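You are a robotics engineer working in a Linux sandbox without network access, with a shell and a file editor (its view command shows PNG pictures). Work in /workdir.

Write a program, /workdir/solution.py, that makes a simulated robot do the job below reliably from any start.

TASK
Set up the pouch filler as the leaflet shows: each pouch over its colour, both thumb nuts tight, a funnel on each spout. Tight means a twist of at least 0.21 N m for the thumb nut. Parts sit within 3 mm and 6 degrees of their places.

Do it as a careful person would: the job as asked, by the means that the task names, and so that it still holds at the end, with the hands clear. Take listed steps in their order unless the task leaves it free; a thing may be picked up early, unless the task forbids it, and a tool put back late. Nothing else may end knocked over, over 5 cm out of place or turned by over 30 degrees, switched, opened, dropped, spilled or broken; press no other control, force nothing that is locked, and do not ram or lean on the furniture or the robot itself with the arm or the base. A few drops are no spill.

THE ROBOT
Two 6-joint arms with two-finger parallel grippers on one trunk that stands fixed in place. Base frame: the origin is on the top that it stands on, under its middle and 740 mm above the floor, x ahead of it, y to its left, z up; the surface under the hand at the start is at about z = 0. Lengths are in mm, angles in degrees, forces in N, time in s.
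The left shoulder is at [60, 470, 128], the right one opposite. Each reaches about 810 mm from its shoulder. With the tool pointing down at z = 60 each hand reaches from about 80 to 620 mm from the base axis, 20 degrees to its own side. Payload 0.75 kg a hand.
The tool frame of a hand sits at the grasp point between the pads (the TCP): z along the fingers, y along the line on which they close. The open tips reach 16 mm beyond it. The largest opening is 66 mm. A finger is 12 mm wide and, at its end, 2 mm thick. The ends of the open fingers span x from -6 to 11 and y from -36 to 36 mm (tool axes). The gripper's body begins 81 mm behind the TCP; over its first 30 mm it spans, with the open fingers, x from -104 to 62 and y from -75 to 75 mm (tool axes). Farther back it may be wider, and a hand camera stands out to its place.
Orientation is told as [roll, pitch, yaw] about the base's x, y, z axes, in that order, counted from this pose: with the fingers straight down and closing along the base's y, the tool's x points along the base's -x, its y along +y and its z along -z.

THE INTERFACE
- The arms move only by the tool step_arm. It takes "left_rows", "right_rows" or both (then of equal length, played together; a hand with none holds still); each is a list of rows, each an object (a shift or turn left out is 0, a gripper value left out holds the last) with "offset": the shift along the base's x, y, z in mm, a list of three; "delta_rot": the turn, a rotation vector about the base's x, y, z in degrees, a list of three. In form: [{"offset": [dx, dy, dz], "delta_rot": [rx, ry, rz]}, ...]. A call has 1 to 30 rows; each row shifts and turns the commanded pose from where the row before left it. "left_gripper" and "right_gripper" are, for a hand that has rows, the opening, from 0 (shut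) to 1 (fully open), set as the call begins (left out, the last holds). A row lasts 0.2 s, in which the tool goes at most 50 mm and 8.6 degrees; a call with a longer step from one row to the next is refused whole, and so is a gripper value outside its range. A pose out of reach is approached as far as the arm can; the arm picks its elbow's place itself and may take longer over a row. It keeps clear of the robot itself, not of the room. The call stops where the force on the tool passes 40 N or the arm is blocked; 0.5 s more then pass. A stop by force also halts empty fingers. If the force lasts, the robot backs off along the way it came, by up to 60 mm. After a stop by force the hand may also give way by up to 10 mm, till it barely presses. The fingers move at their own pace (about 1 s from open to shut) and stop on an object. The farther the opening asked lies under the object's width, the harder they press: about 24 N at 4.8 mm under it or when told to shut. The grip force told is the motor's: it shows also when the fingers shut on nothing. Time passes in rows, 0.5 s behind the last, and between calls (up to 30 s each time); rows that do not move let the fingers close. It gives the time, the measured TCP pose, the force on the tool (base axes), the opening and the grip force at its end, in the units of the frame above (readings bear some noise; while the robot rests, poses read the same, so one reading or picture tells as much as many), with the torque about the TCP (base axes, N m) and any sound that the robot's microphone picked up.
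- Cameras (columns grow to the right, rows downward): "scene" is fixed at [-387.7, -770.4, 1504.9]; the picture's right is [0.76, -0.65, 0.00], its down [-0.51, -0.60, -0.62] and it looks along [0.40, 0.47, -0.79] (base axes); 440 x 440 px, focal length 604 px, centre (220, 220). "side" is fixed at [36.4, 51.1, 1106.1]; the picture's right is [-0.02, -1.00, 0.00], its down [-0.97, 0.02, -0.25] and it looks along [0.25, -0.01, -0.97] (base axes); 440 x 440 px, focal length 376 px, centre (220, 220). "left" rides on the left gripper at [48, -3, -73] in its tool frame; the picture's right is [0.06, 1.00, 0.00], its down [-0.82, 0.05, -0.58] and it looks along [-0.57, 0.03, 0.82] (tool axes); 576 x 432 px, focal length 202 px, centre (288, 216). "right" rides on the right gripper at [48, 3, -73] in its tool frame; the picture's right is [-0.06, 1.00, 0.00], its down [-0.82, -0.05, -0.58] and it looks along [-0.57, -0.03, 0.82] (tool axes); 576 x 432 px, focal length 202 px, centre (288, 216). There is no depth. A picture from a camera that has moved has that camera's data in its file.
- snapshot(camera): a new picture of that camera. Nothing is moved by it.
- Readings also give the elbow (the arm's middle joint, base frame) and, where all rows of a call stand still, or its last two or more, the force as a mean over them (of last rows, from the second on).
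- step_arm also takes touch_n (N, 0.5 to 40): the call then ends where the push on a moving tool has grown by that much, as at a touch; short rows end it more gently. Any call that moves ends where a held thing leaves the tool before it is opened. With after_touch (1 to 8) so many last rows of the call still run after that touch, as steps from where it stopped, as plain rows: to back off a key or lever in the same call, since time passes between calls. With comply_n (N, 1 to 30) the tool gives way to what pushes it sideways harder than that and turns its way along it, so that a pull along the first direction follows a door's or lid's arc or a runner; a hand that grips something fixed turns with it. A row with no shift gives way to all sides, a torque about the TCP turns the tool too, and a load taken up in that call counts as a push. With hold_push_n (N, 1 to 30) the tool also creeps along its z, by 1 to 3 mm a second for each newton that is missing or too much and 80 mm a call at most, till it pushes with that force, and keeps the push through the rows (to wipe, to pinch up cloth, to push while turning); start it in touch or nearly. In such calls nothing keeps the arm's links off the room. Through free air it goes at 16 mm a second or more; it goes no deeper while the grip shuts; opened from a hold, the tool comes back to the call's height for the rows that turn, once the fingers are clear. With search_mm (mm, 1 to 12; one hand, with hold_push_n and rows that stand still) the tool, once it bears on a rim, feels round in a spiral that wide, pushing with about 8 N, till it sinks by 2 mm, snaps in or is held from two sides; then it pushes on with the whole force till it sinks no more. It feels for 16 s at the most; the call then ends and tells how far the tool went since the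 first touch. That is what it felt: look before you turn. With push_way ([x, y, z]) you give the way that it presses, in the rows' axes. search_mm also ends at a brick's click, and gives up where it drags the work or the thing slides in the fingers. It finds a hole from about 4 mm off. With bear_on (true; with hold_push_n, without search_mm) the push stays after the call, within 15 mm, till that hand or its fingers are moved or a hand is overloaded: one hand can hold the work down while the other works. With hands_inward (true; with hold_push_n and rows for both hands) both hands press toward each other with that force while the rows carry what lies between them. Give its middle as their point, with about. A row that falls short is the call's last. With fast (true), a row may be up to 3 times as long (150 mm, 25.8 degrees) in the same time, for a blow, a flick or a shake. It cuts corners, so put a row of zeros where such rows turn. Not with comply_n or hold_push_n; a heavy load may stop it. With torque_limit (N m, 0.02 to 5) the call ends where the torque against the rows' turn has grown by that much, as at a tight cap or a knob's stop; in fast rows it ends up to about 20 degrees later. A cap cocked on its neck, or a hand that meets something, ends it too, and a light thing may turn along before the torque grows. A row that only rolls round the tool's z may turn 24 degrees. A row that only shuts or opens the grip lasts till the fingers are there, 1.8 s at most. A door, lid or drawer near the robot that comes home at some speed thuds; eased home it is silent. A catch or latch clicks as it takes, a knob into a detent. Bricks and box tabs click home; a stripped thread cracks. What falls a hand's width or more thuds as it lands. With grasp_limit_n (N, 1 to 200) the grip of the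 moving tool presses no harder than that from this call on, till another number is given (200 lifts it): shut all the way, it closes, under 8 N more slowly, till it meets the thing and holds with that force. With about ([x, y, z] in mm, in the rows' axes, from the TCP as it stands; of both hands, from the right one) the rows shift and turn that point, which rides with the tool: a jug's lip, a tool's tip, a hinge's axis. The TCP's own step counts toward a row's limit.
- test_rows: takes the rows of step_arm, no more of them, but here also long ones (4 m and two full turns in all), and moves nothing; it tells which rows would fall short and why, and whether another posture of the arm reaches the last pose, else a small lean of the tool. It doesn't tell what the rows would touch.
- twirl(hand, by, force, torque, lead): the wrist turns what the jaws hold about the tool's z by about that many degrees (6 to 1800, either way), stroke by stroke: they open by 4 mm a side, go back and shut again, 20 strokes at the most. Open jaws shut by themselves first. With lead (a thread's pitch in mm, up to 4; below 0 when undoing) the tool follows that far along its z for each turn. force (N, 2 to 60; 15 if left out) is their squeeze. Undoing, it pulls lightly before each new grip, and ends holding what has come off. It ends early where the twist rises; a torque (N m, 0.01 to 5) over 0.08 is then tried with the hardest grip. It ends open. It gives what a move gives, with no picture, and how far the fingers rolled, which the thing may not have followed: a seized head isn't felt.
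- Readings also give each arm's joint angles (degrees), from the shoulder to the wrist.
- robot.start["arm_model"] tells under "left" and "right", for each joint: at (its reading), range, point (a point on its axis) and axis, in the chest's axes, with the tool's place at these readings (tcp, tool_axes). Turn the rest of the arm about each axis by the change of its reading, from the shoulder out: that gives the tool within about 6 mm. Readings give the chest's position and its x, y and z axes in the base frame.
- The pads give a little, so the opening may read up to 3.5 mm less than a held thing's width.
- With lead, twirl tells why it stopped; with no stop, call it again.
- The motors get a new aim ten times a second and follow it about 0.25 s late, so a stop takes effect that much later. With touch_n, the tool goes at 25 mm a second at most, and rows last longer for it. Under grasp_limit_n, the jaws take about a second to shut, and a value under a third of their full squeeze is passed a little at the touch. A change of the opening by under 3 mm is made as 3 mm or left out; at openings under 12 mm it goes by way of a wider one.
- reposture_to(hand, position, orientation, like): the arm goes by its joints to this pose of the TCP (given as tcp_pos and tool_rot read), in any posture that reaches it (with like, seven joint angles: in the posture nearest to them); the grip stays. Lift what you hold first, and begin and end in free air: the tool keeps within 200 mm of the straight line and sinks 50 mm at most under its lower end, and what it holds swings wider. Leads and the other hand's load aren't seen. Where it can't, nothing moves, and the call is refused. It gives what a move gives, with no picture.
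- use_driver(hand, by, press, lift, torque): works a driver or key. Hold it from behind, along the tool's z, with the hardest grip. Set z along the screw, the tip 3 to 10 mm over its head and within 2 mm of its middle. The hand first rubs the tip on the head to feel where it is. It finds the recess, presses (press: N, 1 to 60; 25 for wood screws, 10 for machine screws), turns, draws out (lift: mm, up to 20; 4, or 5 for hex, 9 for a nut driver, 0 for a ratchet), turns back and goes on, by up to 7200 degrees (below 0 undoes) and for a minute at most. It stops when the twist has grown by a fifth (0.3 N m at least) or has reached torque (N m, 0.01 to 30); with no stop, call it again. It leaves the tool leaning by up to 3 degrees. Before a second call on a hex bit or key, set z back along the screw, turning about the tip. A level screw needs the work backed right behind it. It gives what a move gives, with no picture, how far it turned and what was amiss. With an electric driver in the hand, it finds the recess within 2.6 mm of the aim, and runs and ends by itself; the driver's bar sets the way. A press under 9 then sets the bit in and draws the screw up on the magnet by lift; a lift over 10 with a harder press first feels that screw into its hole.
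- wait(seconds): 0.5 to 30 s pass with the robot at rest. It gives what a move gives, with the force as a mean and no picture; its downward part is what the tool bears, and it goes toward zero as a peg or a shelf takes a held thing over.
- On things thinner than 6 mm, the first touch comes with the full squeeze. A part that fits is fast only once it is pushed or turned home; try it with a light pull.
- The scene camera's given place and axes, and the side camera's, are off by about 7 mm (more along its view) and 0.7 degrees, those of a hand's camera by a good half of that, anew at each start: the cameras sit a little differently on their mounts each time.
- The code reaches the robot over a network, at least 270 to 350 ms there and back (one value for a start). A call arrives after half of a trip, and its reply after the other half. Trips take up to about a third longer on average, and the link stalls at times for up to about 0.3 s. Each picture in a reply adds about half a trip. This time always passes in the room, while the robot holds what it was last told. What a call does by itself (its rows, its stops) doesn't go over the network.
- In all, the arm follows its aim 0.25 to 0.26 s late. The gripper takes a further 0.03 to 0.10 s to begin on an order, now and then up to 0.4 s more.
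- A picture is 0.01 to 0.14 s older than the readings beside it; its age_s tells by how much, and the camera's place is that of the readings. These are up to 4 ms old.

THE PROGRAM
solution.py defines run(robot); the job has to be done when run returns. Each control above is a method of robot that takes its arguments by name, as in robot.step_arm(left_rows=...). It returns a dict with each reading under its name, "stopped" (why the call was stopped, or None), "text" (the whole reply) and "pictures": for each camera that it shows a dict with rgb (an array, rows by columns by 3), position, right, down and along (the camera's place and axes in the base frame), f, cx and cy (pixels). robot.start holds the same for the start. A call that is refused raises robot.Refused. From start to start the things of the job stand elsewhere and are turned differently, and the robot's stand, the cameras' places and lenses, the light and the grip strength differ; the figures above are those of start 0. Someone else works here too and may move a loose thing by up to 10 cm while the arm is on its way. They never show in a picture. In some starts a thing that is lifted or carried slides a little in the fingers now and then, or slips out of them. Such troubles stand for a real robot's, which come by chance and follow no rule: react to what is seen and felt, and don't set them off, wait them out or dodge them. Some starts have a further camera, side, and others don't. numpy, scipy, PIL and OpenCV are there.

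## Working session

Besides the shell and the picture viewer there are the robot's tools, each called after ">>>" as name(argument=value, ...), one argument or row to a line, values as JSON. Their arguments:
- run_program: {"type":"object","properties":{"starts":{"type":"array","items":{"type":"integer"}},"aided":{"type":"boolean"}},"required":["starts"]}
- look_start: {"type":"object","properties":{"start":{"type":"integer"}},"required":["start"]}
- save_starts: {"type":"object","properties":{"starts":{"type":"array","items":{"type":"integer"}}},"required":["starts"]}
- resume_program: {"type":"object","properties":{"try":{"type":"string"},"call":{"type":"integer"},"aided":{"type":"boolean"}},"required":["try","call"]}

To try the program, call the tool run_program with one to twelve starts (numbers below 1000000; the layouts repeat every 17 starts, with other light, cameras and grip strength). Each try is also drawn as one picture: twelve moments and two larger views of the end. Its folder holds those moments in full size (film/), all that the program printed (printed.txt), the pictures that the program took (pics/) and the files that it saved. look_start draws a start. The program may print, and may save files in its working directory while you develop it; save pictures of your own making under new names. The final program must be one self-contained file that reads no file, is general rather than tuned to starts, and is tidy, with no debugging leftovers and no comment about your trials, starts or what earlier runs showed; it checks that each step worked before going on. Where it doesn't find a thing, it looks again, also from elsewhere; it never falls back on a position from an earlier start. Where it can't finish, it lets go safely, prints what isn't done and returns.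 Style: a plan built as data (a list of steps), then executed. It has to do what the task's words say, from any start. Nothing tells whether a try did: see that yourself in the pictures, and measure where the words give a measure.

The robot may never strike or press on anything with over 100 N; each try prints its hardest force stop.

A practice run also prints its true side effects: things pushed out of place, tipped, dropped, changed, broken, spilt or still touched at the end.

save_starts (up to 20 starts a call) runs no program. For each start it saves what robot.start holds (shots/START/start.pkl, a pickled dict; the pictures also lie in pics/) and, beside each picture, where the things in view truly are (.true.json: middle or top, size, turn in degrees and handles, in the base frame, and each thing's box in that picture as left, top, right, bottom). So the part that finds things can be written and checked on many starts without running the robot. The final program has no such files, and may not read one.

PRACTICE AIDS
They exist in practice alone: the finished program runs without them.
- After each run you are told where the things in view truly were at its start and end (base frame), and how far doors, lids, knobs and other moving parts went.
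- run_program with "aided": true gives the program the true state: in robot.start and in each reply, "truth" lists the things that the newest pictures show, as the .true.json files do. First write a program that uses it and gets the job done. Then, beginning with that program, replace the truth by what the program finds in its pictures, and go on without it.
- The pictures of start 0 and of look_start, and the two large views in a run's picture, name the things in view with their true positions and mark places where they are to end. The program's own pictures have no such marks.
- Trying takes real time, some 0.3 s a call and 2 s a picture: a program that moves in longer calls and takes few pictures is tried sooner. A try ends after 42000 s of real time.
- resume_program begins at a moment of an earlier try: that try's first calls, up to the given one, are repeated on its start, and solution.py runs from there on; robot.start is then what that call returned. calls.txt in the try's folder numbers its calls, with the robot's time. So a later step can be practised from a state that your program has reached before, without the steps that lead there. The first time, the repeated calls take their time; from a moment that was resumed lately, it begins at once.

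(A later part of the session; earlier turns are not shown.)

```bash
cd /workdir/dev; cat src/i_run.py src/h_skills.py
```

```text
# ------------------------------------------------------------------------- the plan

class Seat:
    """The step that seats a part at a pose on the stand; the seat's mouth is depth above it."""

    def __init__(self, name, at, depth):
        self.name, self.at, self.depth = name, at, depth
        self.words = "seating the %s at %+.0f mm along the stand" % (name, at[X, 3])
        self.thing, self.tries = None, 0

    def done(self, bench):
        return self.thing in bench.seated

    def advance(self, bench, plan):
        if self.accept(bench):
            return
        if not bench.loose(self.name):
            raise Trouble("no loose %s was found" % self.name)
        move = next(filter(None, possible_moves(bench, plan, self)), None)
        if not move:
            raise Trouble("no way to take the %s was found" % self.name)
        print({"seat": "STEP"}.get(move.purpose, move.purpose.upper()), move.thing.name, move.arm.hand, "%.1f" % move.cost, move.pick[:2, 3].round(), move.place[:2, 3].round(), "lean %.0f>%.0f" % (180 - tilt_of(move.pick), 180 - tilt_of(move.place)), "tilt %.0f>%.0f" % (tilt_of(move.thing.pose), tilt_of(move.target)))  #D
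        if move.purpose == "nudge":
            nudge(bench, move)
        elif move.purpose == "relay":
            pick(bench, move)
            put_down(bench, move)
        else:
            pick(bench, move)
            seat(bench, move, self.depth)
            self.tries += 1
            measure(bench, move.arm, move.thing, move.target)
            if not self.accept(bench) and (self.name not in POUCHES or self.tries > 3):
                raise Trouble("the %s sits off its place" % self.name)

    def accept(self, bench):
        """Notes a part that sits in the seat.

        A pouch stands free there; the seat locates the others. A rack that is out of level
        has one end on the seat's rim.
        """
        target, free = bench.stand.pose @ self.at, self.name in POUCHES
        limits = np.array([2, 3.2]) * min(0.87 + 0.13 * self.tries, 1.4) if free else (3, 4.5)
        for thing in bench.loose(self.name):
            if sits_at(thing, target, *limits) and (self.name != "rack" or tilt_of(thing.pose) < 0.85):
                if not free:
                    thing.pose = closest(alike(thing.shape, target), thing.pose)
                self.thing = thing
                bench.note_seated(thing)
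        return self.done(bench)


class Tighten:
    """The step that screws the nut of an earlier step down to a pose on the stand."""

    name = None

    def __init__(self, seating, at):
        self.seating, self.at, self.thing = seating, at, None
        self.words = "tightening the nut at %+.0f mm along the stand" % at[X, 3]

    def done(self, bench):
        return self.thing in bench.seated

    def advance(self, bench, plan):
        nut, target = self.seating.thing, bench.stand.pose @ self.at
        move = bench.planner.move(bench.arms, nut, nut.pose)
        if not move:
            raise Trouble("no way to the nut was found")
        print("TIGHTEN", move.arm.hand)  #D
        grasp = shift(z=target[Z, 3] + 3 - nut.pose[Z, 3]) @ move.pick
        approach(bench, move, inv(nut.pose) @ grasp)
        screw_down(move.arm, grasp[Z, 3])
        let_go(move.arm)
        measure(bench, move.arm, nut, target)
        if sits_at(nut, target, 3, 6, 2.8):
            self.thing, nut.pose = nut, closest(alike(NUT, target), nut.pose)
        bench.note_seated(nut)


class Inspect:
    """The step that checks from all sides that the seated parts are still in their places."""

    name, words = None, "checking the finished filler"

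    def __init__(self):
        self.checked = None

    def done(self, bench):
        return self.checked == set(bench.seated)

    def advance(self, bench, plan):
        seated = set(bench.seated)
        bench.review(bench.views_of(bench.stand.pose))
        if seated != set(bench.seated):
            raise Trouble("a part has left its seat")
        self.checked = seated


def slot_colours(views, stand):
    """Reads the strips on the stand's side: which pouch belongs over each slot."""
    greenness = np.zeros(len(SLOTS_X))
    for view, side in itertools.product(views, (-1, 1)):
        points = carry(stand.pose, np.array([[(x + dx, 65.5 * side, 7) for dx in (-15, 0, 15)] for x in SLOTS_X]))
        pixels, depth = view.project(points)
        facing = side * (view.camera[:3, 3] - stand.pose[:3, 3]) @ stand.pose[:3, 1] > 100
        shown = facing & (depth > 20) & (pixels > 0).all(-1) & (pixels < view.size).all(-1)
        greenness += (shown * (view.share("kale", pixels) - view.share("carrot", pixels))).sum(1)
    print("greenness", greenness)  #D
    return ["kale" if rank < 2 else "carrot" for rank in np.argsort(np.argsort(-greenness))]


def make_plan(colours):
    """The leaflet's steps, in its order."""
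    bridge_top = POST_SHOULDER + BRIDGE_THICK
    plan = [Seat("rack", shift(z=8), 6)]
    plan += [Seat(colour, shift(x, 0, 12) @ spin(Z, 90), 36) for colour in POUCHES
             for x, marked in zip(SLOTS_X[::-1], colours[::-1]) if marked == colour]
    plan.append(Seat("bridge", shift(z=POST_SHOULDER), POST_TOP - POST_SHOULDER))
    for x in (POST_X, -POST_X):
        plan.append(Seat("nut", shift(x, 0, POST_TOP - 4.6), 4.6))
        plan.append(Tighten(plan[-1], shift(x, 0, bridge_top)))
    plan += [Seat("funnel", shift(x, 0, bridge_top - 9.5), 11) for x in SLOTS_X]
    return plan + [Inspect()]


def best_move(bench, later, things, target):
    """The next move that gets one of the things to the target, directly or by way of a spot, or None.

    later is the planner for the scene in which the part is to be seated.
    """
    direct = cheapest(later.move(bench.arms, thing, target) for thing in things)
    if direct and direct.cost < 5:
        return direct
    relay = cheapest(bench.planner.relay(bench.arms, thing, later.without(thing), target) for thing in things)
    return relay if relay and (not direct or relay.cost < direct.cost - 1.5) else direct


def early_move(bench, plan):
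    """Thinks the plan through; gives a move for a part that the earlier ones would shut in."""
    later, spoken_for = bench.planner, []
    for step in plan:
        things = [thing for thing in bench.loose(step.name) if thing not in spoken_for]
        if step.done(bench) or not things:
            continue
        target = bench.stand.pose @ step.at
        if step.name in ("bridge", "nut"):
            move = best_move(bench, later, things, target)
            if move and move.purpose == "relay":
                return move
        else:
            move = cheapest(later.move(bench.arms, thing, target) for thing in things)
        thing = move.thing if move else things[0]
        spoken_for.append(thing)
        later = Planner(bench.room, later.without(thing).things + [Thing(thing.name, thing.shape, target)])
    return None


def strays(bench):
    """The parts that are on the stand but not seated, from the top down."""
    things = [thing for name in PARTS for thing in bench.loose(name)
              if (abs(carry(inv(bench.stand.pose), thing.middle[None])[0, :2]) < (175, 72)).all()]
    return sorted(things, key=lambda thing: -carry(thing.pose, thing.shape.corners)[:, Z].max())


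def clearing_move(bench, thing):
    """A move that takes away a loose part which keeps the hands from the thing, or None."""
    planner, arms = bench.planner, bench.arms
    elbow_room = Thing("room", Shape(("pale", lathe((120, 0), (120, 100)))), shift(*thing.middle[:2]))
    for other in [other for name in PARTS for other in bench.loose(name) if other is not thing]:
        rest = planner.without(other)
        if rest.can_take(arms, thing) or rest.nudge(arms, thing):
            move = planner.relay(arms, other, Planner(bench.room, rest.things + [elbow_room]))
            if move:
                return move
    return None


def possible_moves(bench, plan, step):
    """Moves toward seating the step's part, the most direct kind first; None where a kind has none."""
    planner, arms = bench.planner, bench.arms
    things, target = bench.loose(step.name), bench.stand.pose @ step.at
    for stray in strays(bench):
        if stray in things:
            yield best_move(bench, planner, [stray], target)
        yield planner.relay(arms, stray, planner.without(stray))
    if step is plan[0]:
        yield early_move(bench, plan)
    yield best_move(bench, planner, things, target)
    yield cheapest(planner.relay(arms, thing, planner.without(thing)) for thing in things)
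    for _ in range(3):
        yield cheapest(planner.nudge(arms, thing) for thing in things)
    for thing in things:
        yield clearing_move(bench, thing)


def free_hand(bench):
    """Takes the working hand up out of whatever it was doing, and sets its load on the table."""
    arm = bench.busy
    if not arm:
        return
    if arm.held and not arm.bears(arm.held.name):
        bench.forget(arm.held)
        arm.release()
    if not arm.held:
        arm.relax()
        arm.grip(arm.opening + 15)
    arm.rise(8, 22, HOVER)
    if arm.held:
        put_down(bench, bench.planner.set_aside(arm, bench.planner))


def execute(bench, plan):
    """Works through the plan; after trouble it looks the table over again and takes the step up afresh."""
    rounds, troubles, shaken = Counter(), Counter(), False
    while True:
        step = next((step for step in plan if not step.done(bench)), None)
        if not shaken: checkpoint(bench, plan)  #D
        rounds[step] += 1
        if step is None or rounds[step] > 40 or max(troubles.values(), default=0) > 6:
            return
        try:
            if shaken:
                free_hand(bench)
                bench.survey_again()
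                shaken = False
            else:
                step.advance(bench, plan)
        except Trouble as trouble:
            print("Trouble in %s: %s" % (step.words, trouble))
            troubles[step, str(trouble)] += 1
            shaken = True


def clear_hands(bench):
    """Leaves the hands empty and away from the work."""
    for _ in range(3):
        try:
            free_hand(bench)
            bench.park()
            break
        except Trouble as trouble:
            print("Trouble in clearing the hands:", trouble)


def read_job(bench):
    """Surveys the table and makes the plan for the colours that the stand is marked with."""
    views = bench.first_survey()
    trace_scene(bench)  #D
    return make_plan(slot_colours(views, bench.stand))


def run(robot):
    bench = Bench(robot)
    if RESUME: return execute(*restore(bench))  #D
    try:
        plan = read_job(bench)
    except Trouble as trouble:
        print("Not done: the whole job, since", trouble)
        return
    execute(bench, plan)
    clear_hands(bench)
    for step in plan:
        if not step.done(bench):
            print("Not done:", step.words)


# --------------------------------------------------------------- picking and placing

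TWIST_AIM, TWIST_ENOUGH = 0.3, 0.24


def goal_for(move, target):
    """The tool pose next to the planned one that brings the held thing to the target."""
    return closest(alike(move.thing.shape, target) @ inv(move.thing.pose), move.place)


def approach(bench, move, grasp):
    """Brings the fingers to a pose in the thing's frame, checking on the way that it is still there."""
    arm, thing = move.arm, move.thing
    bench.travel(arm, arm.joints_at(arm.above(thing.pose @ grasp, HOVER)), move.opening)
    bench.handled, place = thing, thing.middle
    for height, within, least in (HOVER, 2.5, least_support(thing)), (27, 2, SOME), (15, 1.2, SOME):
        arm.settle(arm.above(thing.pose @ grasp, height), within, 2)
        view = bench.look(arm, thing, doubt_of(thing))
        if not bench.bears_out(view, [thing], least) or thing.shape.long and bench.has_slid(view, thing):
            bench.miss(thing.name, place)
    arm.reach(arm.above(thing.pose @ grasp, 6))
    if arm.settle(thing.pose @ grasp, 1.25, 5) > 5:
        raise Trouble("the fingers did not get around the " + thing.name)


def clasp(arm, name):
    """Shuts the fingers; tells whether they have the part where it is to be held."""
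    arm.grip(0, grasp_limit_n=PARTS[name].squeeze)
    arm.grip(0)
    return any(-5 < arm.opening - width < 4 for width in PARTS[name].widths)


def pick(bench, move):
    """Takes up the move's thing."""
    arm, thing = move.arm, move.thing
    grasp = inv(thing.pose) @ move.pick
    for _ in range(2):
        approach(bench, move, grasp)
        if clasp(arm, thing.name) and gap(thing.pose @ grasp, arm.tool)[Z] < 3.5:
            break
        print("  missed", arm.opening, gap(thing.pose @ grasp, arm.tool)[:3].round(1))  #D
        let_go(arm)
    else:
        raise Trouble("the fingers missed the " + thing.name)
    print("  gripped", arm.opening, gap(thing.pose @ grasp, arm.tool)[:3].round(1), arm.reading[arm.hand + "_finger_force"])  #D
    thing.pose, thing.bearer = inv(arm.tool) @ thing.pose, arm
    thing.pose = shift(y=-(thing.pose @ grasp @ shift(*PAD))[Y, 3]) @ thing.pose
    arm.held = thing
    arm.rise(15, HOVER)
    bench.look(arm)


def let_go(arm):
    """Opens the hand and draws it up a little."""
    arm.release()
    arm.grip(arm.opening + 15)
    arm.rise(8, 17, 28)


def put_down(bench, move):
    """Sets the held thing on the table at the move's target."""
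    arm, thing = move.arm, move.thing
    bench.travel(arm, arm.joints_at(arm.above(goal_for(move, move.target), 40)))
    bench.look(arm)
    for height in (20, 9, 2):
        arm.reach(arm.above(goal_for(move, move.target), height))
    arm.press(3)
    let_go(arm)
    thing.pose = closest(alike(thing.shape, move.target), thing.pose)
    if not bench.bears_out(bench.look(arm, thing, doubt_of(thing)), [thing]):
        raise Trouble("the %s did not stay where it was set down" % thing.name)
    arm.rise(HOVER - 28)


def nudge(bench, move):
    """Pushes the thing along the table with the shut fingertips, and sees where it has got to."""
    arm, thing = move.arm, move.thing
    grasp, stroke = inv(thing.pose) @ move.pick, gap(move.pick, move.place)[:3]
    approach(bench, move, grasp)
    arm.reach(arm.above(thing.pose @ grasp, stroke[Z]))
    arm.reach(shift(*stroke) @ thing.pose @ grasp)
    arm.rise(8, 22, HOVER)
    thing.pose = move.target
    bench.survey_again()


def is_caught(arm):
    """Whether the held part stays put when the hand tries to shift it sideways."""
    start = arm.tool
    moved = []
    for step in (4, -4):
        arm.reach(shift(y=step) @ start)
        moved.append(arm.tool[Y, 3])
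    arm.relax()
    print(" wiggle %.1f" % (moved[0] - moved[1]), end="")  #D
    return moved[0] - moved[1] < 2


def peck(arm, goal, depth):
    """Tries places around the goal till the held part sinks in; tells whether it did."""
    asides = list(circle(3, 0, sides=7)[np.arange(7) * 3 % 7])
    while gap(goal, arm.tool)[Z] > depth - 2.8:
        if not asides:
            return False
        place = shift(*asides.pop(0)) @ goal
        arm.reach(arm.above(arm.tool, 5))
        arm.settle(arm.above(place, depth + 4), 1, 4)
        arm.reach(arm.above(place, depth - 2))
        arm.reach(arm.above(place, 4))
        print(" peck", gap(goal, arm.tool)[:3].round(1), end="")  #D
    return True


def insert(arm, goal, depth):
    """Lowers the held part into a seat whose mouth is depth above the goal; tells whether it went in.

    A pouch is let down without a push, which would shift it in its wide pocket. A funnel
    pecks for its hole, since feeling round for it would turn the pouch below.
    """
    name = arm.held.name
    def say(tag):  #D
        print("    " + tag, gap(goal, arm.tool)[:3].round(1), end="")  #D
    arm.settle(arm.above(goal, depth + 5), 1.2 if name in POUCHES else 0.9, 5)
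    say("over")  #D
    for height in np.linspace(depth, 4, int(depth / 11) + 2):
        arm.reach(arm.above(goal, height))
        blocked = gap(goal, arm.tool)[Z] > height + 5
        if blocked:
            break
    say("z%.0f" % height)  #D
    if name in POUCHES:
        return not blocked and arm.settle(arm.above(goal, 2), 0.9, 6) < 4
    if name == "funnel" and not peck(arm, goal, depth):
        return False
    arm.press(6)
    bearing = gap(goal, arm.tool)[Z]
    say("press")  #D
    if bearing < (2 if name == "rack" else 3) and (name != "nut" or is_caught(arm)):
        return True
    arm.press(6, search_mm=3 if name == "funnel" else 6)
    height = gap(goal, arm.tool)[Z]
    say("search")  #D
    if name == "nut":
        return (height < 4 or height < bearing - 2.5) and is_caught(arm)
    return height < 7


def seat(bench, move, depth):
    """Sets the held part into its seat on the stand and lets go of it."""
    arm, thing, entry = move.arm, move.thing, PARTS[move.thing.name].entry
    bench.travel(arm, arm.joints_at(arm.above(goal_for(move, move.target), entry)))
    for _ in range(3):
        for height in (entry, depth + 12):
            arm.settle(arm.above(goal_for(move, move.target), height), 3, 2)
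            view = bench.look(arm)
            if not bench.bears_out(view, [bench.stand, *bench.seated]):
                bench.miss("stand", bench.stand.middle)
            if thing.name == "nut" and not bench.bears_out(view, [thing], 0.55):
                raise Trouble("the nut sits askew in the fingers")
        went_in = insert(arm, goal_for(move, move.target), depth)
        print("  end", gap(goal_for(move, move.target), arm.tool).round(1))  #D
        if went_in:
            let_go(arm)
            return
        arm.rise(10, 20)
    raise Trouble("the %s did not go into its seat" % thing.name)


def measure(bench, arm, thing, target):
    """Measures a part that the hand has just left at the target, and draws the hand up."""
    target = thing.pose = closest(alike(thing.shape, target), thing.pose)
    spread = STANDING if thing.name in POUCHES else ON_STUD if thing.name == "nut" else IN_SEAT
    view = bench.look(arm, thing, spread)
    print("  result", gap(target, thing.pose).round(1))  #D
    if not bench.bears_out(view, [thing]):
        raise Trouble("the %s is not in its seat" % thing.name)
    arm.rise(HOVER - 28)


def snug_up(arm, idle):
    """Turns a nut that has met its seat on in small steps; gives the twist that it then has borne."""
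    opening, twists = arm.opening, [0.0]
    while len(twists) < 10:
        arm.roll(2, 2)
        twists.append(arm.twist - idle)
        if np.mean(twists[-2:]) > TWIST_AIM or arm.opening > opening + 0.6:
            break
    print("  twists", np.round(twists, 2), "idle %.2f" % idle, arm.opening - opening)  #D
    return np.convolve(twists, [0.5, 0.5]).max()


def screw_down(arm, height):
    """Turns the nut between the open fingers stroke by stroke till it is tight.

    The hand stays at the height, since fingertips that rub on the bridge feel like a tight nut.
    """
    idle = []
    for _ in range(14):
        arm.relax(lift=height - arm.tool[Z, 3])
        arm.grip(PARTS["nut"].opening)
        arm.roll(-45 * int((arm.rolled + 166) / 45), 23)
        print(" h%.1f" % (arm.tool[Z, 3] - height), end="")  #D
        if not clasp(arm, "nut"):
            raise Trouble("the fingers missed the nut")
        if not arm.roll(min(142 - arm.rolled, 270), 9, torque_limit=0.15):
            idle.append(arm.twist)
        elif snug_up(arm, np.clip(np.median(idle or [0.04]), 0, 0.12)) > TWIST_ENOUGH:
            print("  strokes", len(idle))  #D
            arm.relax()
            return
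    raise Trouble("the nut did not get tight")
```

```bash
cd /workdir/dev; cat src/f_motion.py src/g_bench.py
```

```text
# --------------------------------------------------------------------------- moving

class Trouble(Exception):
    """A step did not go as planned and has to be taken up afresh."""


class NoWay(Trouble):
    """An arm found no free way to a pose, and has stayed where it was."""


class Arm(Chain):
    """Moves one arm.

    aim is the pose that it was last told, in terms of its readings; the soft joints rest
    SAG away from it, give or take half their PLAY. slip is what the newest picture showed
    the tool to be off from where the readings put it.
    """

    SAG = np.array([0, -0.8, -0.55, 0, 0, 0])
    PLAY = np.array([0.3, 1.2, 0.4, 0.25, 0.3, 0.25])

    def __init__(self, robot, hand):
        self.robot, self.hand = robot, hand
        self.aim = read_tool(robot.start, hand)
        super().__init__(1 if hand == "left" else -1,
                         inv(self.aim) @ read_camera(robot.start["pictures"][hand]))
        self.heading, self.slip = np.zeros(6), np.zeros(6)
        self.tone = self.held = None
        self.note(robot.start)

    def note(self, reading):
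        self.reading, self.opening = reading, reading[self.hand + "_gripper_width"]
        self.joints = self.solve(read_tool(reading, self.hand))

    @property
    def tool(self):
        return nudged(self.true_tool(self.joints), self.slip)

    def joints_at(self, goal):
        joints = self.joints_for(nudged(goal, -self.slip))
        if np.isnan(joints).any():
            raise Trouble("a pose is out of reach")
        return joints

    def call(self, control, **arguments):
        try:
            self.note(control(**arguments))
        except self.robot.Refused as refusal:
            raise Trouble(str(refusal)) from None

    def play(self, poses, opening=None, **options):
        """Plays the poses as rows; tells whether a torque_limit ended them."""
        if opening is not None:
            options[self.hand + "_gripper"] = float(np.clip(opening / 66, 0, 1))
        for first in range(0, len(poses), 30):
            part = [self.aim, *poses[first:first + 30]]
            steps = [gap(a, b).tolist() for a, b in zip(part, part[1:])]
            rows = [{"offset": step[:3], "delta_rot": step[3:]} for step in steps]
            self.call(self.robot.step_arm, **{self.hand + "_rows": rows}, **options)
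            self.aim = part[-1]
            why = self.reading["stopped"]
            if why:
                self.forget_aim()
                if "torque_limit" in options and "torque" in why:
                    return True
                raise Trouble(why)
        return False

    def steer(self, waypoints, pace, rest=1, **options):
        """Moves the aim through joint waypoints at up to pace mm a row, easing in and out."""
        path = np.array([self.solve(self.aim), *waypoints])
        if np.isnan(path).any():
            raise Trouble("a pose is out of reach")
        fine = np.concatenate([np.linspace(a, b, 25) for a, b in zip(path, path[1:])])
        tools = self.frames(fine)[-1]
        turned = Rotation.from_matrix(tools[1:, :3, :3] @ tools[:-1, :3, :3].transpose(0, 2, 1)).magnitude()
        rows = np.maximum(norm(np.diff(tools[:, :3, 3], axis=0), axis=1) / pace, np.degrees(turned) / 7)
        done = np.r_[0, np.cumsum(rows + 1e-9)]
        count = int(done[-1]) + 1
        marks = np.cumsum([0.4] + [1] * count + [0.4]) if count > 1 else np.ones(1)
        joints = np.array([np.interp(marks / marks[-1] * done[-1], done, q) for q in fine.T]).T
        last = path[-1] - path[-2]
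        self.heading = np.where(abs(last) > 0.02, np.sign(last), self.heading)
        poses = list(self.frames(joints)[-1])
        self.play(poses + poses[-1:] * rest, **options)

    def go(self, joints, pace=40.0, **options):
        """A free move to these joint readings."""
        self.steer([joints + self.SAG + self.PLAY / 2 * np.sign(joints - self.joints)], pace, **options)

    def reach(self, goal, share=1.0):
        """A short move to a true tool pose, or a share of it, that makes up for the joints' lag and play."""
        change = (self.joints_at(goal) - self.joints) * share
        change[abs(change) < 0.1 * self.PLAY] = 0
        change += self.PLAY / 2 * (np.sign(change) - self.heading) * (change != 0)
        self.steer([self.solve(self.aim) + change], 10)

    def settle(self, goal, within, tries):
        """Reaches for the goal till the pads, or the held thing's foot, are close or blocked; gives the miss."""
        points = carry(self.held.pose, self.held.shape.feet) if self.held else PAD[None]
        for attempt in range(tries):
            self.reach(goal, 0.7 if attempt else 1)
            misses = carry(self.tool, points) - carry(goal, points)
            miss = norm(misses * (1, 1, 0.5 if self.held else 1), axis=1).max()
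            if miss < within * (1 + attempt / 4) or norm(self.reading[self.hand + "_force"]) > 20:
                break
        return miss

    def relax(self, lift=0.0):
        """Sets the aim where the arm presses on nothing, or this much higher."""
        joints = self.joints_at(shift(z=lift) @ self.tool) if lift else self.joints
        self.steer([joints + self.SAG], 10)
        self.heading = np.zeros(6)

    def rise(self, *heights):
        """Draws the tool straight up by way of these heights, as far as the arm reaches."""
        for goal in [self.above(self.tool, height) for height in heights]:
            if leeway(self.joints_for(goal)).min() > -8:
                self.reach(goal)

    def press(self, force, **options):
        """Lowers the tool till it bears with this force, then takes the force off."""
        self.call(self.robot.step_arm, **{self.hand + "_rows": [{"offset": [0, 0, 0]}] * 8},
                  hold_push_n=force, push_way=[0, 0, -1], **options)
        self.forget_aim()

    def roll(self, degrees, pace, **options):
        """Turns the last joint alone; above 0 is the way that a screw goes in."""
        angles = np.linspace(0, degrees, int(np.ceil(abs(degrees) / pace)) + 1)[1:]
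        return self.play(list(self.aim @ spin(Z, angles)), **options)

    @property
    def rolled(self):
        return self.joints[5] * self.signs[5]

    @property
    def twist(self):
        """The torque with which the hand turns a screw in, in N m."""
        return -read_tool(self.reading, self.hand)[:3, 2] @ self.reading[self.hand + "_wrist_torque"]

    def grip(self, opening, **options):
        self.play([self.aim] * 3, opening, **options)

    def release(self):
        """Notes that what the hand held stays where it is now."""
        if self.held:
            self.held.pose, self.held.bearer, self.held = self.tool @ self.held.pose, None, None

    def bears(self, name):
        """Whether this part still keeps the shut fingers apart."""
        return self.opening > 0.3 * min(PARTS[name].widths)

    def forget_aim(self):
        """Sets the aim anew after a stop or a control that moves it by itself."""
        self.aim = self.frames(self.joints + self.SAG)[-1]
        turn = Rotation.from_matrix((self.aim @ inv(FINGERS_DOWN))[:3, :3]).as_euler("xyz", degrees=True)
        self.call(self.robot.reposture_to, hand=self.hand, position=self.aim[:3, 3].tolist(),
                  orientation=turn.tolist(), like=self.reading[self.hand + "_joint angles"])
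        self.heading = np.zeros(6)

    def picture(self):
        return self.robot.snapshot(camera=self.hand)["pictures"][self.hand]


def hand_pose(x, y, z, yaw=0.0, tilt=0.0, bearing=0.0):
    """Fingers down, turned by yaw, then tilted so that they point toward the bearing."""
    return shift(x, y, z) @ spin(Z, bearing) @ spin(Y, -tilt) @ spin(Z, yaw - bearing) @ FINGERS_DOWN


PARK = (330, 400, 300, 0, 0, 0)
SURVEY = [(330, 300, 300, -20, 0, 0), (330, 140, 260, 0, 0, 0), (410, 200, 300, 0, 25, 0),
          (400, 380, 300, 60, 15, 40), (360, 370, 320, 95, 0, 0), (330, 200, 230, 60, 20, 10),
          (190, 160, 300, 0, 0, 0), (340, 60, 240, -45, 35, -70), (260, 110, 280, -90, 0, 0),
          (220, 190, 280, -185, 0, 0), (400, 150, 260, -150, 15, -120), (390, 330, 300, -90, 0, 0)]


def station(arm, numbers):
    """The joint readings for a pose that is given for the left arm, mirrored for the right."""
    return arm.solve(hand_pose(*np.multiply(numbers, (1, arm.side, 1, arm.side, 1, arm.side))))


# ------------------------------------------------------- keeping track of the things

FLAT = np.array([20, 20, 0.05, 0.02, 0.02, 10])
IN_HAND = np.array([3, 0.7, 3, 1.5, 6, 8])
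STANDING = np.array([6, 6, 0.6, 0.02, 0.02, 5])
LYING = np.array([6, 6, 1.5, 5, 5, 5])
UPSET = np.array([6, 6, 5, 7, 7, 7])
IN_SEAT = np.array([0.8, 0.8, 3, 3, 3, 0.5])
ON_STUD = np.array([0.5, 0.5, 3, 1, 1, 12])
SOME = 0.42
LOCAL = np.array([2, 2, 2, 0.3, 0.3, 0.3])
KINDS = {"stand": (STAND, 1), "holder": (HOLDER, 1),
         **{name: (part.shape, part.count) for name, part in PARTS.items()}}


def doubt_of(thing):
    """How far a thing that has been seen may be off."""
    return STANDING if tilt_of(thing.pose) < 1 else LYING


def least_support(thing):
    """What the pictures have to bear out; a long thing keeps half its outline when it slides along."""
    return 0.63 if thing.shape.long else SOME


def alike(shape, pose):
    """The poses in which the shape looks, and works, as in this one."""
    return pose @ turns(shape.period if shape.period > 45 else 1)


def closest(poses, pose):
    return poses[(poses[:, :3, :3] * pose[:3, :3]).sum((1, 2)).argmax()]


def sits_at(thing, target, sideways, turned, high=4.0):
    """Whether the thing is this near the target and not above it; a nut may have gone on down."""
    miss = gap(closest(alike(thing.shape, target), thing.pose), thing.pose)
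    height = carry(inv(target) @ thing.pose, thing.shape.feet)[:, Z].max()
    return norm(miss[:2]) < sideways and norm(miss[3:]) < turned and -10 < height < high


class Bench:
    """Both arms, and where the things are. seated holds the poses of parts relative to the stand."""

    def __init__(self, robot):
        self.robot = robot
        self.arms = [Arm(robot, hand) for hand in ("left", "right")]
        self.scene, self.seated, self.lost, self.alarms = [], {}, [], []
        self.room = self.stand = self.busy = self.handled = None
        self.tours = 0

    @property
    def things(self):
        """The scene without the leaflets."""
        return [thing for thing in self.scene if thing.name in KINDS]

    @property
    def planner(self):
        return Planner(self.room, self.scene)

    def loose(self, name):
        return [thing for thing in self.scene if thing.name == name and thing not in self.seated]

    def travel(self, arm, joints, opening=None):
        """Takes the arm to these joint readings, around what stands in the way."""
        if self.busy not in (None, arm):
            self.park()
        self.busy = arm
        way = [joints]
        if self.room:
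            hand = hand_balls(max(arm.opening, opening or 0), arm.held)
            way = self.planner.route(arm, arm.joints, joints, hand)
            if way is None:
                raise NoWay("no free way was found for the %s arm" % arm.hand)
        for waypoint in way:
            if waypoint is way[-1] or abs(waypoint - arm.joints).max() > 1:
                arm.go(waypoint, 25 if arm.held else 40, opening=opening)

    def park(self):
        if self.busy:
            self.travel(self.busy, station(self.busy, PARK))
        self.busy = None

    def tour(self):
        """Pictures of the whole table from both hands; each tour takes them from other places."""
        views = []
        for arm in self.arms:
            pictures, arm.slip = [], np.zeros(6)
            for numbers in SURVEY:
                joints = station(arm, numbers + RANDOM.uniform(-1, 1, 6) * (25, 25, 0, 20, 0, 0))
                if not self.tours or leeway(joints).min() < 0:
                    joints = station(arm, numbers)
                with suppress(NoWay):
                    self.travel(arm, joints, 66)
                    pictures.append(arm.picture())
            if arm.tone is None:
                arm.tone = table_tone(pictures)
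            views += [View(arm, picture, arm.opening) for picture in pictures]
        self.tours += 1
        return views

    def views_of(self, pose):
        """Pictures of one place from all sides."""
        views = []
        for arm in self.arms[::-1]:
            for joints in self.planner.viewpoints(arm, *pose[:2, 3]):
                with suppress(NoWay):
                    self.travel(arm, joints, 66)
                    arm.slip = np.zeros(6)
                    views.append(self.look(arm))
        return views

    def first_survey(self):
        """Tours the table till everything that the job needs has been found; gives the pictures."""
        for arm in self.arms:
            arm.forget_aim()
            arm.go(station(arm, PARK), opening=66)
        views = []
        for _ in range(4):
            views += self.tour()
            if self.calibrate(views):
                self.interpret(views)
            else:
                views, self.scene, self.room = [], [], None
            if not any(self.lacking(name) for name in ("stand", *PARTS)):
                break
        self.note_stand()
        return views

    def calibrate(self, views):
        """Finds the arms' errors from where the bridge seems to lie in each picture; tells whether they fit."""
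        for arm in self.arms:
            arm.error = np.zeros(15)
        for view in views:
            view.locate(np.zeros(6))
        seeming = {view: pose for view in views for pose in guesses([view], BRIDGE, True, 1, 0.3)}
        if not seeming:
            return False
        poses = np.array(list(seeming.values()))
        apart = norm(poses[:, None, :2, 3] - poses[:, :2, 3], axis=-1)
        central = apart.sum(1).argmin()
        bridge = Thing("bridge", BRIDGE, poses[central])
        self.scene = [bridge]
        showing = [view for view, distance in zip(seeming, apart[central]) if distance < 260]
        for view in showing:
            correction = closest(alike(BRIDGE, bridge.pose), seeming[view]) @ inv(seeming[view])
            view.locate(gap(view.tool, correction @ view.tool))
        adjust(showing, self.scene, {bridge: FLAT}, (14, 14, 10), arms=self.arms)
        adjust(views, self.scene, {bridge: FLAT}, (14, 10, 6, 4), arms=self.arms)
        return all(support([view for view in views if view.arm is arm], self.scene, bridge)[0] > 0.7
                   and norm(arm.error[6:9]) < 14 for arm in self.arms)

    def interpret(self, views):
        """Finds the room and the things in the first pictures, and refines the arms' errors by them."""
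        self.room = Room(views)
        self.scene += self.room.leaflets
        for names, reaches in (("stand", "rack", "holder"), (5, 3, 2)), (PARTS, (3, 2, 2)):
            for name in names:
                self.complete(views, name)
            spreads = {thing: FLAT if thing.shape.long else spread_of(thing) for thing in self.things}
            adjust(views, self.scene, spreads, reaches, arms=self.arms)
        self.room.note_clutter(views, self.scene)

    def lacking(self, name):
        return KINDS[name][1] - sum(thing.name == name for thing in self.scene)

    def likely_poses(self, views, name, most, least=0.4, where=True):
        """Where on the table a further thing of this kind may be."""
        shape = KINDS[name][0]
        taken = footprint([thing for thing in self.scene if thing.shape.colour == shape.colour], 0)
        return guesses(views, shape, self.room.within(15) & ~taken & where, most, least)

    def complete(self, views, name, poses=()):
        """Looks for the things of this kind that the scene lacks, on the table and near the poses."""
        count = self.lacking(name)
        if count:
            poses = [*self.likely_poses(views, name, count + 3), *poses]
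            self.scene += find(views, self.scene, name, KINDS[name][0], count, poses)

    def survey_again(self):
        """Looks the whole table over, to learn what has moved; the part last handled is sought afresh."""
        views = self.tour()
        if self.handled in self.scene and self.handled not in self.seated:
            self.forget(self.handled)
        if self.stand in self.scene and refit(views, self.scene, self.stand, FLAT)[0] < 0.6:
            self.forget(self.stand)
        self.complete(views, "stand", [self.stand.pose])
        self.note_stand()
        self.review(views)
        self.complete(views, "holder")
        for name in filter(self.lacking, PARTS):
            self.search(views, name)
        self.room.note_clutter(views, self.scene)
        trace_scene(self)  #D

    def search(self, views, name):
        """Looks from close by for lost parts: where they were last seen, then where their colour shows."""
        origins = [thing.pose for thing in self.lost if thing.name == name][::-1][:self.lacking(name)]
        for origin in origins + [None]:
            if self.lacking(name):
                if origin is None:
                    where = self.room.lasting > (-4 if self.tours % 3 else -np.inf)
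                    origin = self.likely_poses(views, name, 1, -1, where)[0]
                views = views + self.views_of(origin)
                self.complete(views, name, [origin, *tumbles(views, self.scene, PARTS[name].shape, origin)])

    def review(self, views):
        """Follows the things that have shifted, and forgets those that are gone."""
        for thing in [thing for thing in self.things if thing is not self.stand]:
            before = thing.pose
            if thing not in self.seated:
                refit(views, self.scene, thing, doubt_of(thing), tries=1)
            elif follow(views, self.scene, thing, UPSET, 0.5, 0.2):
                self.note_seated(thing)
                if not sits_at(thing, before, 3.5, 6):
                    del self.seated[thing]
            share, size = support(views, self.scene, thing)
            trace_survey(thing, share, size)  #D
            if share < (0.2 if thing in self.seated else least_support(thing)) and size > 10:
                self.forget(thing)

    def note_stand(self):
        """Lets the stand's x axis point to the robot's left, and the seated parts follow it."""
        if self.lacking("stand"):
            raise Trouble("the stand was not found")
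        self.stand, = self.loose("stand")
        if self.stand.pose[1, 0] < 0:
            self.stand.pose = self.stand.pose @ spin(Z, 180)
        for thing, pose in self.seated.items():
            thing.pose = self.stand.pose @ pose

    def note_seated(self, thing):
        self.seated[thing] = inv(self.stand.pose) @ thing.pose

    def forget(self, thing):
        self.lost.append(thing)
        self.scene.remove(thing)
        self.seated.pop(thing, None)

    def look(self, arm, thing=None, spread=None):
        """Takes a picture and fits the hand's pose to it, with its load or with the given thing."""
        view = View(arm, arm.picture(), arm.opening)
        view.spread = LOCAL
        view.locate(arm.slip)
        if arm.held:
            self.check_hold(view, arm.held)
        fixed = [other for other in self.things if other is not thing and not other.bearer]
        spreads, guess = {thing: spread} if thing else {}, thing and thing.pose
        adjust([view], self.scene, spreads, (6, 4, 2.5, 2), fixed)
        if thing and support([view], self.scene, thing)[0] < 0.7:
            thing.pose = guess
            refit([view], self.scene, thing, spread, tries=8)
            follow([view], self.scene, thing, UPSET, 0.5, 0.2)
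        arm.joints, arm.slip = view.joints, view.error
        trace(self, view, thing, arm.held)  #D
        return view

    def bears_out(self, view, things, least=SOME):
        """Whether the picture has nothing against these things' poses."""
        shares, sizes = np.transpose([support([view], self.scene, thing, 2.5) for thing in things])
        return shares @ sizes >= least * sizes.sum() - 2.5

    def miss(self, name, place):
        """Raises Trouble over a thing that isn't seen at its place, unless that twice proved a false alarm."""
        if sum(other == name and norm(spot - place) < 10 for other, spot in self.alarms) < 2:
            self.alarms.append((name, place))
            raise Trouble("the %s is no longer where it was seen" % name)

    def has_slid(self, view, thing):
        """Whether a long thing fits better farther along; its sides alone don't tell."""
        others = [other for other in self.scene if other is not thing]
        fits = {x: support([view], others, Thing(thing.name, thing.shape, thing.pose @ shift(x)), 2.5)
                for x in range(-111, 112, 3)}
        return any(share > 0.85 and share * size > np.prod(fits[0]) + 4.5 for share, size in fits.values())

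    def check_hold(self, view, thing):
        """Follows a thing that has slid in the fingers; a held pouch's outline is too vague for that."""
        if not view.arm.bears(thing.name):
            raise Trouble("the %s has left the fingers" % thing.name)
        if thing.name not in POUCHES:
            follow([view], self.scene, thing, IN_HAND, 0.8, 0.12)
```

```bash
cd /workdir/dev; cat src/d_finding.py; cat src/a_geometry.py; cat t35.py; ls ../runs | tail -15
```

```text
# ------------------------------------------------------------------- finding things

CELL = 4.0
GRID = np.stack(np.meshgrid(np.arange(-40, 860, CELL), np.arange(-660, 780, CELL), indexing="ij"), -1)
LEVELS = np.array([8.0, 17, 30, 42, 54, 74, 94])
SHOWN = 0.45
UPRIGHT = np.array([20, 20, 2, 0.02, 0.02, 15])
TUMBLED = np.array([20, 20, 10, 12, 12, 15])


def spread_of(thing):
    return UPRIGHT if tilt_of(thing.pose) < 0.3 else TUMBLED


def top_view(view, image, z):
    """The image laid onto the grid at height z, and how sharp it is there."""
    corner = np.array([[CELL, 0, GRID[0, 0, 0]], [0, CELL, GRID[0, 0, 1]], [0, 0, z], [0, 0, 1]])
    lens = np.array([[view.focal, 0, view.centre[0]], [0, view.focal, view.centre[1]], [0, 0, 1]])
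    warp = (lens @ inv(view.camera)[:3] @ corner)[:, [1, 0, 2]]
    laid = cv2.warpPerspective(image, warp, GRID.shape[1::-1], flags=cv2.INTER_LINEAR | cv2.WARP_INVERSE_MAP)
    rows, columns = np.ogrid[:GRID.shape[0], :GRID.shape[1]]
    depth = (warp[2, 0] * columns + warp[2, 1] * rows + warp[2, 2]).astype(np.float32)
    return laid.astype(np.float32) / 255, (depth > 20) * (200 / np.maximum(depth, 200))**2


def evidence(views, colour, levels, known=()):
    """For each level and cell: 1 where all pictures show the colour, -1 where they see through it.

    The parts of the pictures that the known things cover do not count.
    """
    votes, weights = np.zeros((2, len(levels)) + GRID.shape[:2], np.float32)
    for view in views:
        image = np.dstack([view.colours[colour], view.colours["table"], view.open_area(known)])
        for k, z in enumerate(levels):
            laid, sharpness = top_view(view, image, z)
            weight = sharpness * laid[..., 2]
            votes[k] += weight * (laid[..., 0] - 2 * laid[..., 1])
            weights[k] += weight
    return np.clip(votes / (weights + 0.02), -1, 1)


def stencil(shape, pose, levels):
    """Weights that reward the shape's cross-sections and penalise a fringe around them."""
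    half = int(norm(carry(pose, shape.corners)[:, :2], axis=1).max() / CELL) + 4
    steps = CELL * np.arange(-half, half + 1)
    points = np.stack(np.meshgrid(steps, steps, levels, indexing="ij"), -1)
    outside = np.moveaxis(shape.distance(carry(inv(pose), points)), -1, 0)
    inside = outside < 0
    covered = np.minimum.accumulate(outside[::-1])[::-1]
    fringe = (covered > 1) & (covered < 11) & (inside.sum((1, 2)) > 0)[:, None, None]
    return (inside / inside.sum() - 0.6 * fringe / fringe.sum()).astype(np.float32)


def guesses(views, shape, allowed, most, least=0.4):
    """The likeliest poses of a shape that rests on the table in an allowed cell.

    A lying shape looks much the same after a quarter turn, so each is given in all four ways.
    """
    levels = LEVELS[LEVELS < shape.pieces[0][:, 2].max()]
    layers = evidence(views, shape.colour, levels)
    results = []
    for rest in shape.rests:
        rest = shift(*-carry(rest, shape.centre[None])[0, :2]) @ rest
        poses = shape.headings(rest, min(20, 800 / shape.radius))
        scores = np.array([sum(cv2.filter2D(layer, -1, weights, borderType=cv2.BORDER_CONSTANT)
                               for layer, weights in zip(layers, stencil(shape, pose, levels))
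                               if weights.any()) for pose in poses])
        best = np.where(allowed, scores.max(0), -1)
        for _ in range(most):
            cell = np.unravel_index(best.argmax(), best.shape)
            if best[cell] > least:
                ways = turns(90 if tilt_of(rest) > 1 else 360) @ poses[scores[:, cell[0], cell[1]].argmax()]
                results += [(best[cell], pose) for pose in shift(*GRID[cell]) @ ways]
            best[norm(GRID - GRID[cell], axis=-1) < 0.5 * shape.radius] = -1
    return [pose for _, pose in sorted(results, key=lambda result: -result[0])]


def tumbles(views, scene, shape, origin):
    """Likely poses, of any turn and height, for a shape that has fallen from the origin pose."""
    step = 8.0
    levels = np.arange(-step, 200, step)
    known = [thing for thing in scene if thing.shape.colour == shape.colour]
    layers = evidence(views, shape.colour, levels, known)
    layers[0] = -1
    points = RANDOM.uniform(-1, 1, (3000, 3)) * (shape.corners.max(0) - shape.middle + 12)
    outside = shape.distance(points + shape.middle)
    inner, fringe = points[outside < 0][:60], points[(outside > 3) & (outside < 12)][:60]

    def scores(poses):
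        cells = (carry(poses, np.r_[inner, fringe]) - (*GRID[0, 0], -step)) / (CELL, CELL, step)
        values = map_coordinates(layers, np.moveaxis(cells, -1, 0)[[Z, X, Y]], order=1, mode="nearest")
        return values[:, :len(inner)].mean(1) - 0.6 * values[:, len(inner):].mean(1)

    start = origin @ shift(*shape.middle)
    steps = RANDOM.normal(size=(12000, 6)) * (90, 90, 0, 100, 100, 100) * RANDOM.random((12000, 1))
    steps[:, Z] = -RANDOM.random(12000) * start[Z, 3]
    poses = nudged(start, steps)
    straight_down = poses[norm(steps[:, [0, 1, 3, 4, 5]], axis=1).argsort()[:12]]
    poses = poses[scores(poses).argsort()[-120:]]
    for size in np.geomspace(12, 2, 120):
        others = nudged(poses, RANDOM.normal(size=(len(poses), 6)) * size * np.repeat([1, 70 / shape.radius], 3))
        poses = np.where((scores(others) > scores(poses))[:, None, None], others, poses)
    return list(np.r_[poses[scores(poses).argsort()[::-2][:40]], straight_down] @ shift(*-shape.middle))


def overlap(thing, other):
    """Whether the thing's core lies inside the other thing."""
    core = carry(thing.pose, (thing.shape.corners + thing.shape.middle) / 2)
    inside = other.shape.distance(carry(inv(other.pose), core)) < 0
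    return inside.mean() > 0.2


def find(views, scene, name, shape, count, poses):
    """Up to count things of this shape, near these poses, that the pictures show and the scene lacks.

    Of poses that look much alike, those that stand upright and don't sink into the table are the likelier.
    """
    scored = []
    for pose in poses:
        thing = Thing(name, shape, pose)
        adjust(views, scene, {thing: spread_of(thing)}, (8, 5, 3, 2), steady=True)
        share, size = support(views, scene, thing)
        sunk = max(-carry(thing.pose, shape.corners)[:, Z].min(), 0)
        if share > SHOWN and size > 5 and sunk < 3 + shape.rough:
            odds = 0.05 * (tilt_of(thing.pose) < 0.3) - 0.035 * sunk / shape.rough
            scored.append(((share - SHOWN + odds) * size, thing))
    trace_find(scored)  #D
    found, twins = [], [thing for thing in scene if thing.shape is shape]
    for _, thing in sorted(scored, key=lambda item: -item[0]):
        if len(found) < count and not any(overlap(thing, other) for other in found + twins):
            found.append(thing)
    return found


def footprint(things, margin):
    """The cells that lie under these things or within margin of them."""
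    mask = np.zeros(GRID.shape[:2], np.uint8)
    for thing in things:
        cells = (carry(thing.pose, thing.shape.corners)[:, 1::-1] - GRID[0, 0, ::-1]) / CELL
        cv2.fillConvexPoly(mask, cv2.convexHull(cells.round().astype(np.int32)), 1)
    return distances(mask) <= margin


def distances(mask):
    """For each cell, how far it is to the nearest cell of the mask."""
    return cv2.distanceTransform((mask == 0).astype(np.uint8), cv2.DIST_L2, 5).clip(0, 999) * CELL


class Room:
    """The walls behind and beside the table, the leaflets before them, the robot's feet, and clutter."""

    TRUNK, FOOT, FOOT_PLATE, FOOT_PLATE_HIGH = 45, 78, 115, 20
    CLUTTER_HIGH, LEAFLET_HIGH, LEAFLET_DEEP = 112, 265, 193

    def __init__(self, views):
        seen = np.zeros(GRID.shape[:2], np.uint8)
        for view in views:
            laid, sharpness = top_view(view, np.dstack([view.colours["table"], view.open_area()]), 0)
            seen |= (laid[..., 0] > 0.7) & (sharpness * laid[..., 1] > 0.08)
        _, labels, sizes, _ = cv2.connectedComponentsWithStats(seen)
        table = labels == 1 + sizes[1:, cv2.CC_STAT_AREA].argmax()
        self.back = GRID[table.sum(1) > 12, 0, 0].max()
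        self.side = GRID[0, table.sum(0) > 25, 1].max()
        self.leaflets = list(self.find_leaflets(table))
        self.clutter, self.bare, self.lasting = np.full(GRID.shape[:2], 999.0), table, None

    def find_leaflets(self, table):
        """A leaflet leans back from where the table ends well short of the wall; it is taken a little larger."""
        ys, ends = GRID[0, :, 1], np.where(table & (GRID[..., 0] < self.back - 140), GRID[..., 0], 0).max(0)
        short = (ends < self.back - 160) & (ends > self.back - 300)
        for columns in np.split(np.arange(len(ys)), np.flatnonzero(np.diff(short)) + 1):
            if short[columns[0]] and len(columns) > 20:
                slope, foot = siegelslopes(ends[columns], ys[columns])
                corners = [(foot + slope * y + x - 8, y, z) for y in ys[columns[[0, -1]]] + (-10, 10) for x, z
                           in ((0, 0), (self.LEAFLET_DEEP, 0), (self.LEAFLET_DEEP, self.LEAFLET_HIGH))]
                yield Thing("leaflet", Shape(("pale", np.array(corners))), np.eye(4))

    def within(self, margin):
        """The cells that lie this far from the walls, and nearly as far from the robot's feet."""
        return np.minimum.reduce([self.back - GRID[..., X], self.side - GRID[..., Y],
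                                  off_waist(GRID) - self.FOOT_PLATE + 15]) > margin

    def distance(self, points):
        """How far the points are from all but the table and the leaflets."""
        x, y, z = np.moveaxis(points, -1, 0)
        cells = ((points[..., :2] - GRID[0, 0]) / CELL).round().astype(int).clip(0, np.array(GRID.shape[:2]) - 1)
        waist = off_waist(points)
        clutter = np.minimum(self.clutter[cells[..., 0], cells[..., 1]], waist - self.FOOT)
        return np.minimum.reduce([self.back - x, self.side - y, np.hypot(x, y) - self.TRUNK,
                                  np.maximum(clutter, z - self.CLUTTER_HIGH),
                                  np.maximum(waist - self.FOOT_PLATE, z - self.FOOT_PLATE_HIGH)])

    def note_clutter(self, views, scene):
        """Notes what covers the table, or dims it as clear plastic does, and is none of the things.

        The first clutter stays noted, since a fallen part may later lie too close to tell it apart.
        """
        votes, weights = np.zeros((2,) + GRID.shape, np.float32)
        for view in views:
            image = np.dstack([view.colours["table"], view.colours["lit table"], view.open_area(scene)])
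            laid, sharpness = top_view(view, image, 0)
            weights += sharpness[..., None] * laid[..., 2:]
            votes += sharpness[..., None] * laid[..., 2:] * laid[..., :2]
        known = footprint(scene, 28)
        self.bare = (votes > 0.45 * weights + 0.01)[..., 0] | known
        others = (votes < 0.45 * weights - 0.01) & (self.within(25) & ~known)[..., None]
        covered, dim = cv2.split(cv2.morphologyEx(others.astype(np.uint8), cv2.MORPH_OPEN, np.ones((6, 6))))
        taken = dim & (distances(covered) < 100)
        clutter = distances(taken) - distances(1 - taken) - 4
        self.lasting = clutter if self.lasting is None else self.lasting
        self.clutter = np.minimum(clutter, self.lasting)
"""Sets up the pouch filler: rack, pouches, bridge, thumb nuts and funnels.

Both hand cameras first survey the table. One fit of the things' outlines to all these
pictures gives the things' poses and the errors of the arms' readings. The job is then
a list of steps, each of which picks one part, seats it and checks the result in new
pictures. Lengths are in mm, angles in degrees; poses are 4 x 4 matrices.
"""
import itertools
from collections import Counter, namedtuple
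from contextlib import suppress

import cv2
import numpy as np
from scipy.ndimage import map_coordinates
from scipy.sparse.csgraph import dijkstra
from scipy.spatial import ConvexHull
from scipy.spatial.transform import Rotation
from scipy.stats import siegelslopes


# ---------------------------------------------------------------------------- poses

X, Y, Z = 0, 1, 2
UP = np.array([0.0, 0.0, 1.0])
RANDOM = np.random.default_rng(0)
inv = np.linalg.inv
norm = np.linalg.norm


def shift(x=0.0, y=0.0, z=0.0):
    pose = np.eye(4)
    pose[:3, 3] = x, y, z
    return pose


def spin(axis, degrees):
    """The turn about one axis; an array of angles gives an array of poses."""
    angle = np.radians(degrees)
    pose = np.zeros(np.shape(angle) + (4, 4)) + np.eye(4)
    i, j = (axis + 1) % 3, (axis + 2) % 3
    pose[..., i, i] = pose[..., j, j] = np.cos(angle)
    pose[..., j, i], pose[..., i, j] = np.sin(angle), -np.sin(angle)
    return pose


def turns(step):
    return spin(Z, np.arange(0, 360, step))


def carry(pose, points):
    return points @ np.swapaxes(pose[..., :3, :3], -1, -2) + pose[..., None, :3, 3]


def nudged(pose, step):
    """The pose shifted by step[:3] and turned about its own origin by step[3:]."""
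    result = pose + np.zeros(step.shape[:-1] + (4, 4))
    result[..., :3, :3] = Rotation.from_rotvec(np.radians(step[..., 3:])).as_matrix() @ pose[..., :3, :3]
    result[..., :3, 3] += step[..., :3]
    return result


def gap(start, end):
    """The step that nudges start into end."""
    turn = Rotation.from_matrix(end[:3, :3] @ start[:3, :3].T).as_rotvec(degrees=True)
    return np.r_[end[:3, 3] - start[:3, 3], turn]


def tilt_of(pose):
    return np.degrees(np.arccos(np.clip(pose[2, 2], -1, 1)))


def heading_of(pose):
    return np.degrees(np.arctan2(pose[1, 0], pose[0, 0]))


def unit(vectors):
    return vectors / (norm(vectors, axis=-1, keepdims=True) + 1e-12)


# ----------------------------------------------------------------------- kinematics

SHOULDER = np.array([60.0, 470.0, 128.0])
UPPER_ARM, ELBOW_OFFSET, FOREARM, HAND = 300.0, 59.55, 300.0, 199.8
STRETCH = 593.0
FINGERS_DOWN = spin(Y, 180)
JOINT_LOW = np.array([-170, -95, 28, -130, 12, -168])
JOINT_HIGH = np.array([170, 64, 168, 130, 120, 168])


class Chain:
    """One arm's kinematics, with the errors of its readings and of its camera's mount.

    error holds six joint offsets, the shoulder's shift and the mount's shift and turn.
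    """

    SPREAD = np.array([1, 1, 1, 3, 2, 3, 3, 3, 3, 5, 5, 5, 0.5, 0.5, 0.5])

    def __init__(self, side, mount):
        self.side = side
        self.shoulder = SHOULDER * (1, side, 1)
        self.signs = np.array([-side, 1, 1, -side, 1, -side])
        self.given_mount = mount
        self.error = np.zeros(15)

    def frames(self, joints):
        """The poses of the six links and of the tool, as the readings tell them."""
        q = np.moveaxis(joints * self.signs, -1, 0)
        links = [shift(*self.shoulder) @ spin(Z, q[0]), spin(Y, q[1]),
                 shift(ELBOW_OFFSET, 0, UPPER_ARM) @ spin(Y, q[2] - 90),
                 shift(FOREARM) @ spin(X, q[3]), spin(Y, q[4]), spin(X, q[5]),
                 shift(HAND) @ spin(Y, 90)]
        return list(itertools.accumulate(links, np.matmul))

    def solve(self, tool):
        """The joint angles that read as this tool pose; NaN where it is out of reach."""
        x, y, z = np.moveaxis(tool[..., :3, 3] - HAND * tool[..., :3, 2] - self.shoulder, -1, 0)
        reach, upper = np.hypot(x, y), np.hypot(UPPER_ARM, ELBOW_OFFSET)
        crank = np.arctan2(ELBOW_OFFSET, UPPER_ARM)
        cosine = (reach**2 + z**2 - upper**2 - FOREARM**2) / (2 * upper * FOREARM)
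        bend = np.arccos(np.where(abs(cosine) <= 1, cosine, np.nan))
        lean = np.arctan2(reach, z) - np.arctan2(FOREARM * np.sin(bend), upper + FOREARM * cosine)
        arm = np.degrees([np.arctan2(y, x), lean - crank, bend + crank])
        m = spin(Y, 90 - arm[1] - arm[2]) @ spin(Z, -arm[0]) @ tool @ spin(Y, -90)
        wrist = np.degrees([np.arctan2(m[..., 1, 0], -m[..., 2, 0]),
                            np.arccos(np.clip(m[..., 0, 0], -1, 1)),
                            np.arctan2(m[..., 0, 1], m[..., 0, 2])])
        return np.moveaxis(np.concatenate([arm, wrist]), 0, -1) * self.signs

    def true_frames(self, joints):
        return [shift(*self.error[6:9]) @ f for f in self.frames(joints + self.error[:6])]

    def true_tool(self, joints):
        return self.true_frames(joints)[-1]

    def joints_for(self, tool):
        """The joint readings at which the tool truly has this pose."""
        return self.solve(shift(*-self.error[6:9]) @ tool) - self.error[:6]

    def above(self, tool, height):
        """The tool pose this much higher; at full stretch it leans outward, which keeps the wrist in reach."""
        wrist = tool[..., :3, 3] - HAND * tool[..., :3, 2] - self.shoulder - self.error[6:9]
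        excess = norm(wrist + height * UP, axis=-1) - np.maximum(norm(wrist, axis=-1), STRETCH)
        lean = unit(np.cross(tool[..., :3, 2], wrist)) * np.maximum(excess, 0)[..., None] / 3
        steps = np.concatenate([0 * lean + height * UP, lean], -1)
        return nudged(tool.reshape(-1, 4, 4), steps.reshape(-1, 6)).reshape(tool.shape)

    @property
    def mount(self):
        return nudged(self.given_mount, self.error[9:])


def off_waist(points):
    """How far the points are from the nearer arm's first axis."""
    return np.hypot(points[..., X] - SHOULDER[X], abs(points[..., Y]) - SHOULDER[Y])


def read_tool(reading, hand):
    pose = shift(*reading[hand + "_tcp_pos"])
    pose[:3, :3] = Rotation.from_euler("xyz", reading[hand + "_tool_rot"], degrees=True).as_matrix()
    return pose @ FINGERS_DOWN


def read_camera(picture):
    pose = shift(*picture["position"])
    axes = np.array([picture["right"], picture["down"], picture["along"]]).T
    u, _, v = np.linalg.svd(axes)
    pose[:3, :3] = u @ v
    return pose
from fin import *
b,view,snaps=load('034_start217')
print([(a.hand,a.error.round(1)) for a in b.arms])
for n in (735,745,851,856,1109,1114,1116,1119,1213,1301,1304,1307):
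    v=view(n); a=v.arm; print(n,'joints',v.joints.round(1),'tcp',a.true_tool(v.joints)[:3,3].round(),'z',a.true_tool(v.joints)[:3,2].round(2),'leeway',leeway(v.joints).round())
for t in b.scene: print(t.name,t.middle.round(),end='; ')
033_start196
033_start197
033_start198
034_start216
034_start217
034_start218
034_start219
034_start220
034_start221
034_start222
034_start223
034_start224
034_start225
034_start226
034_start230
```

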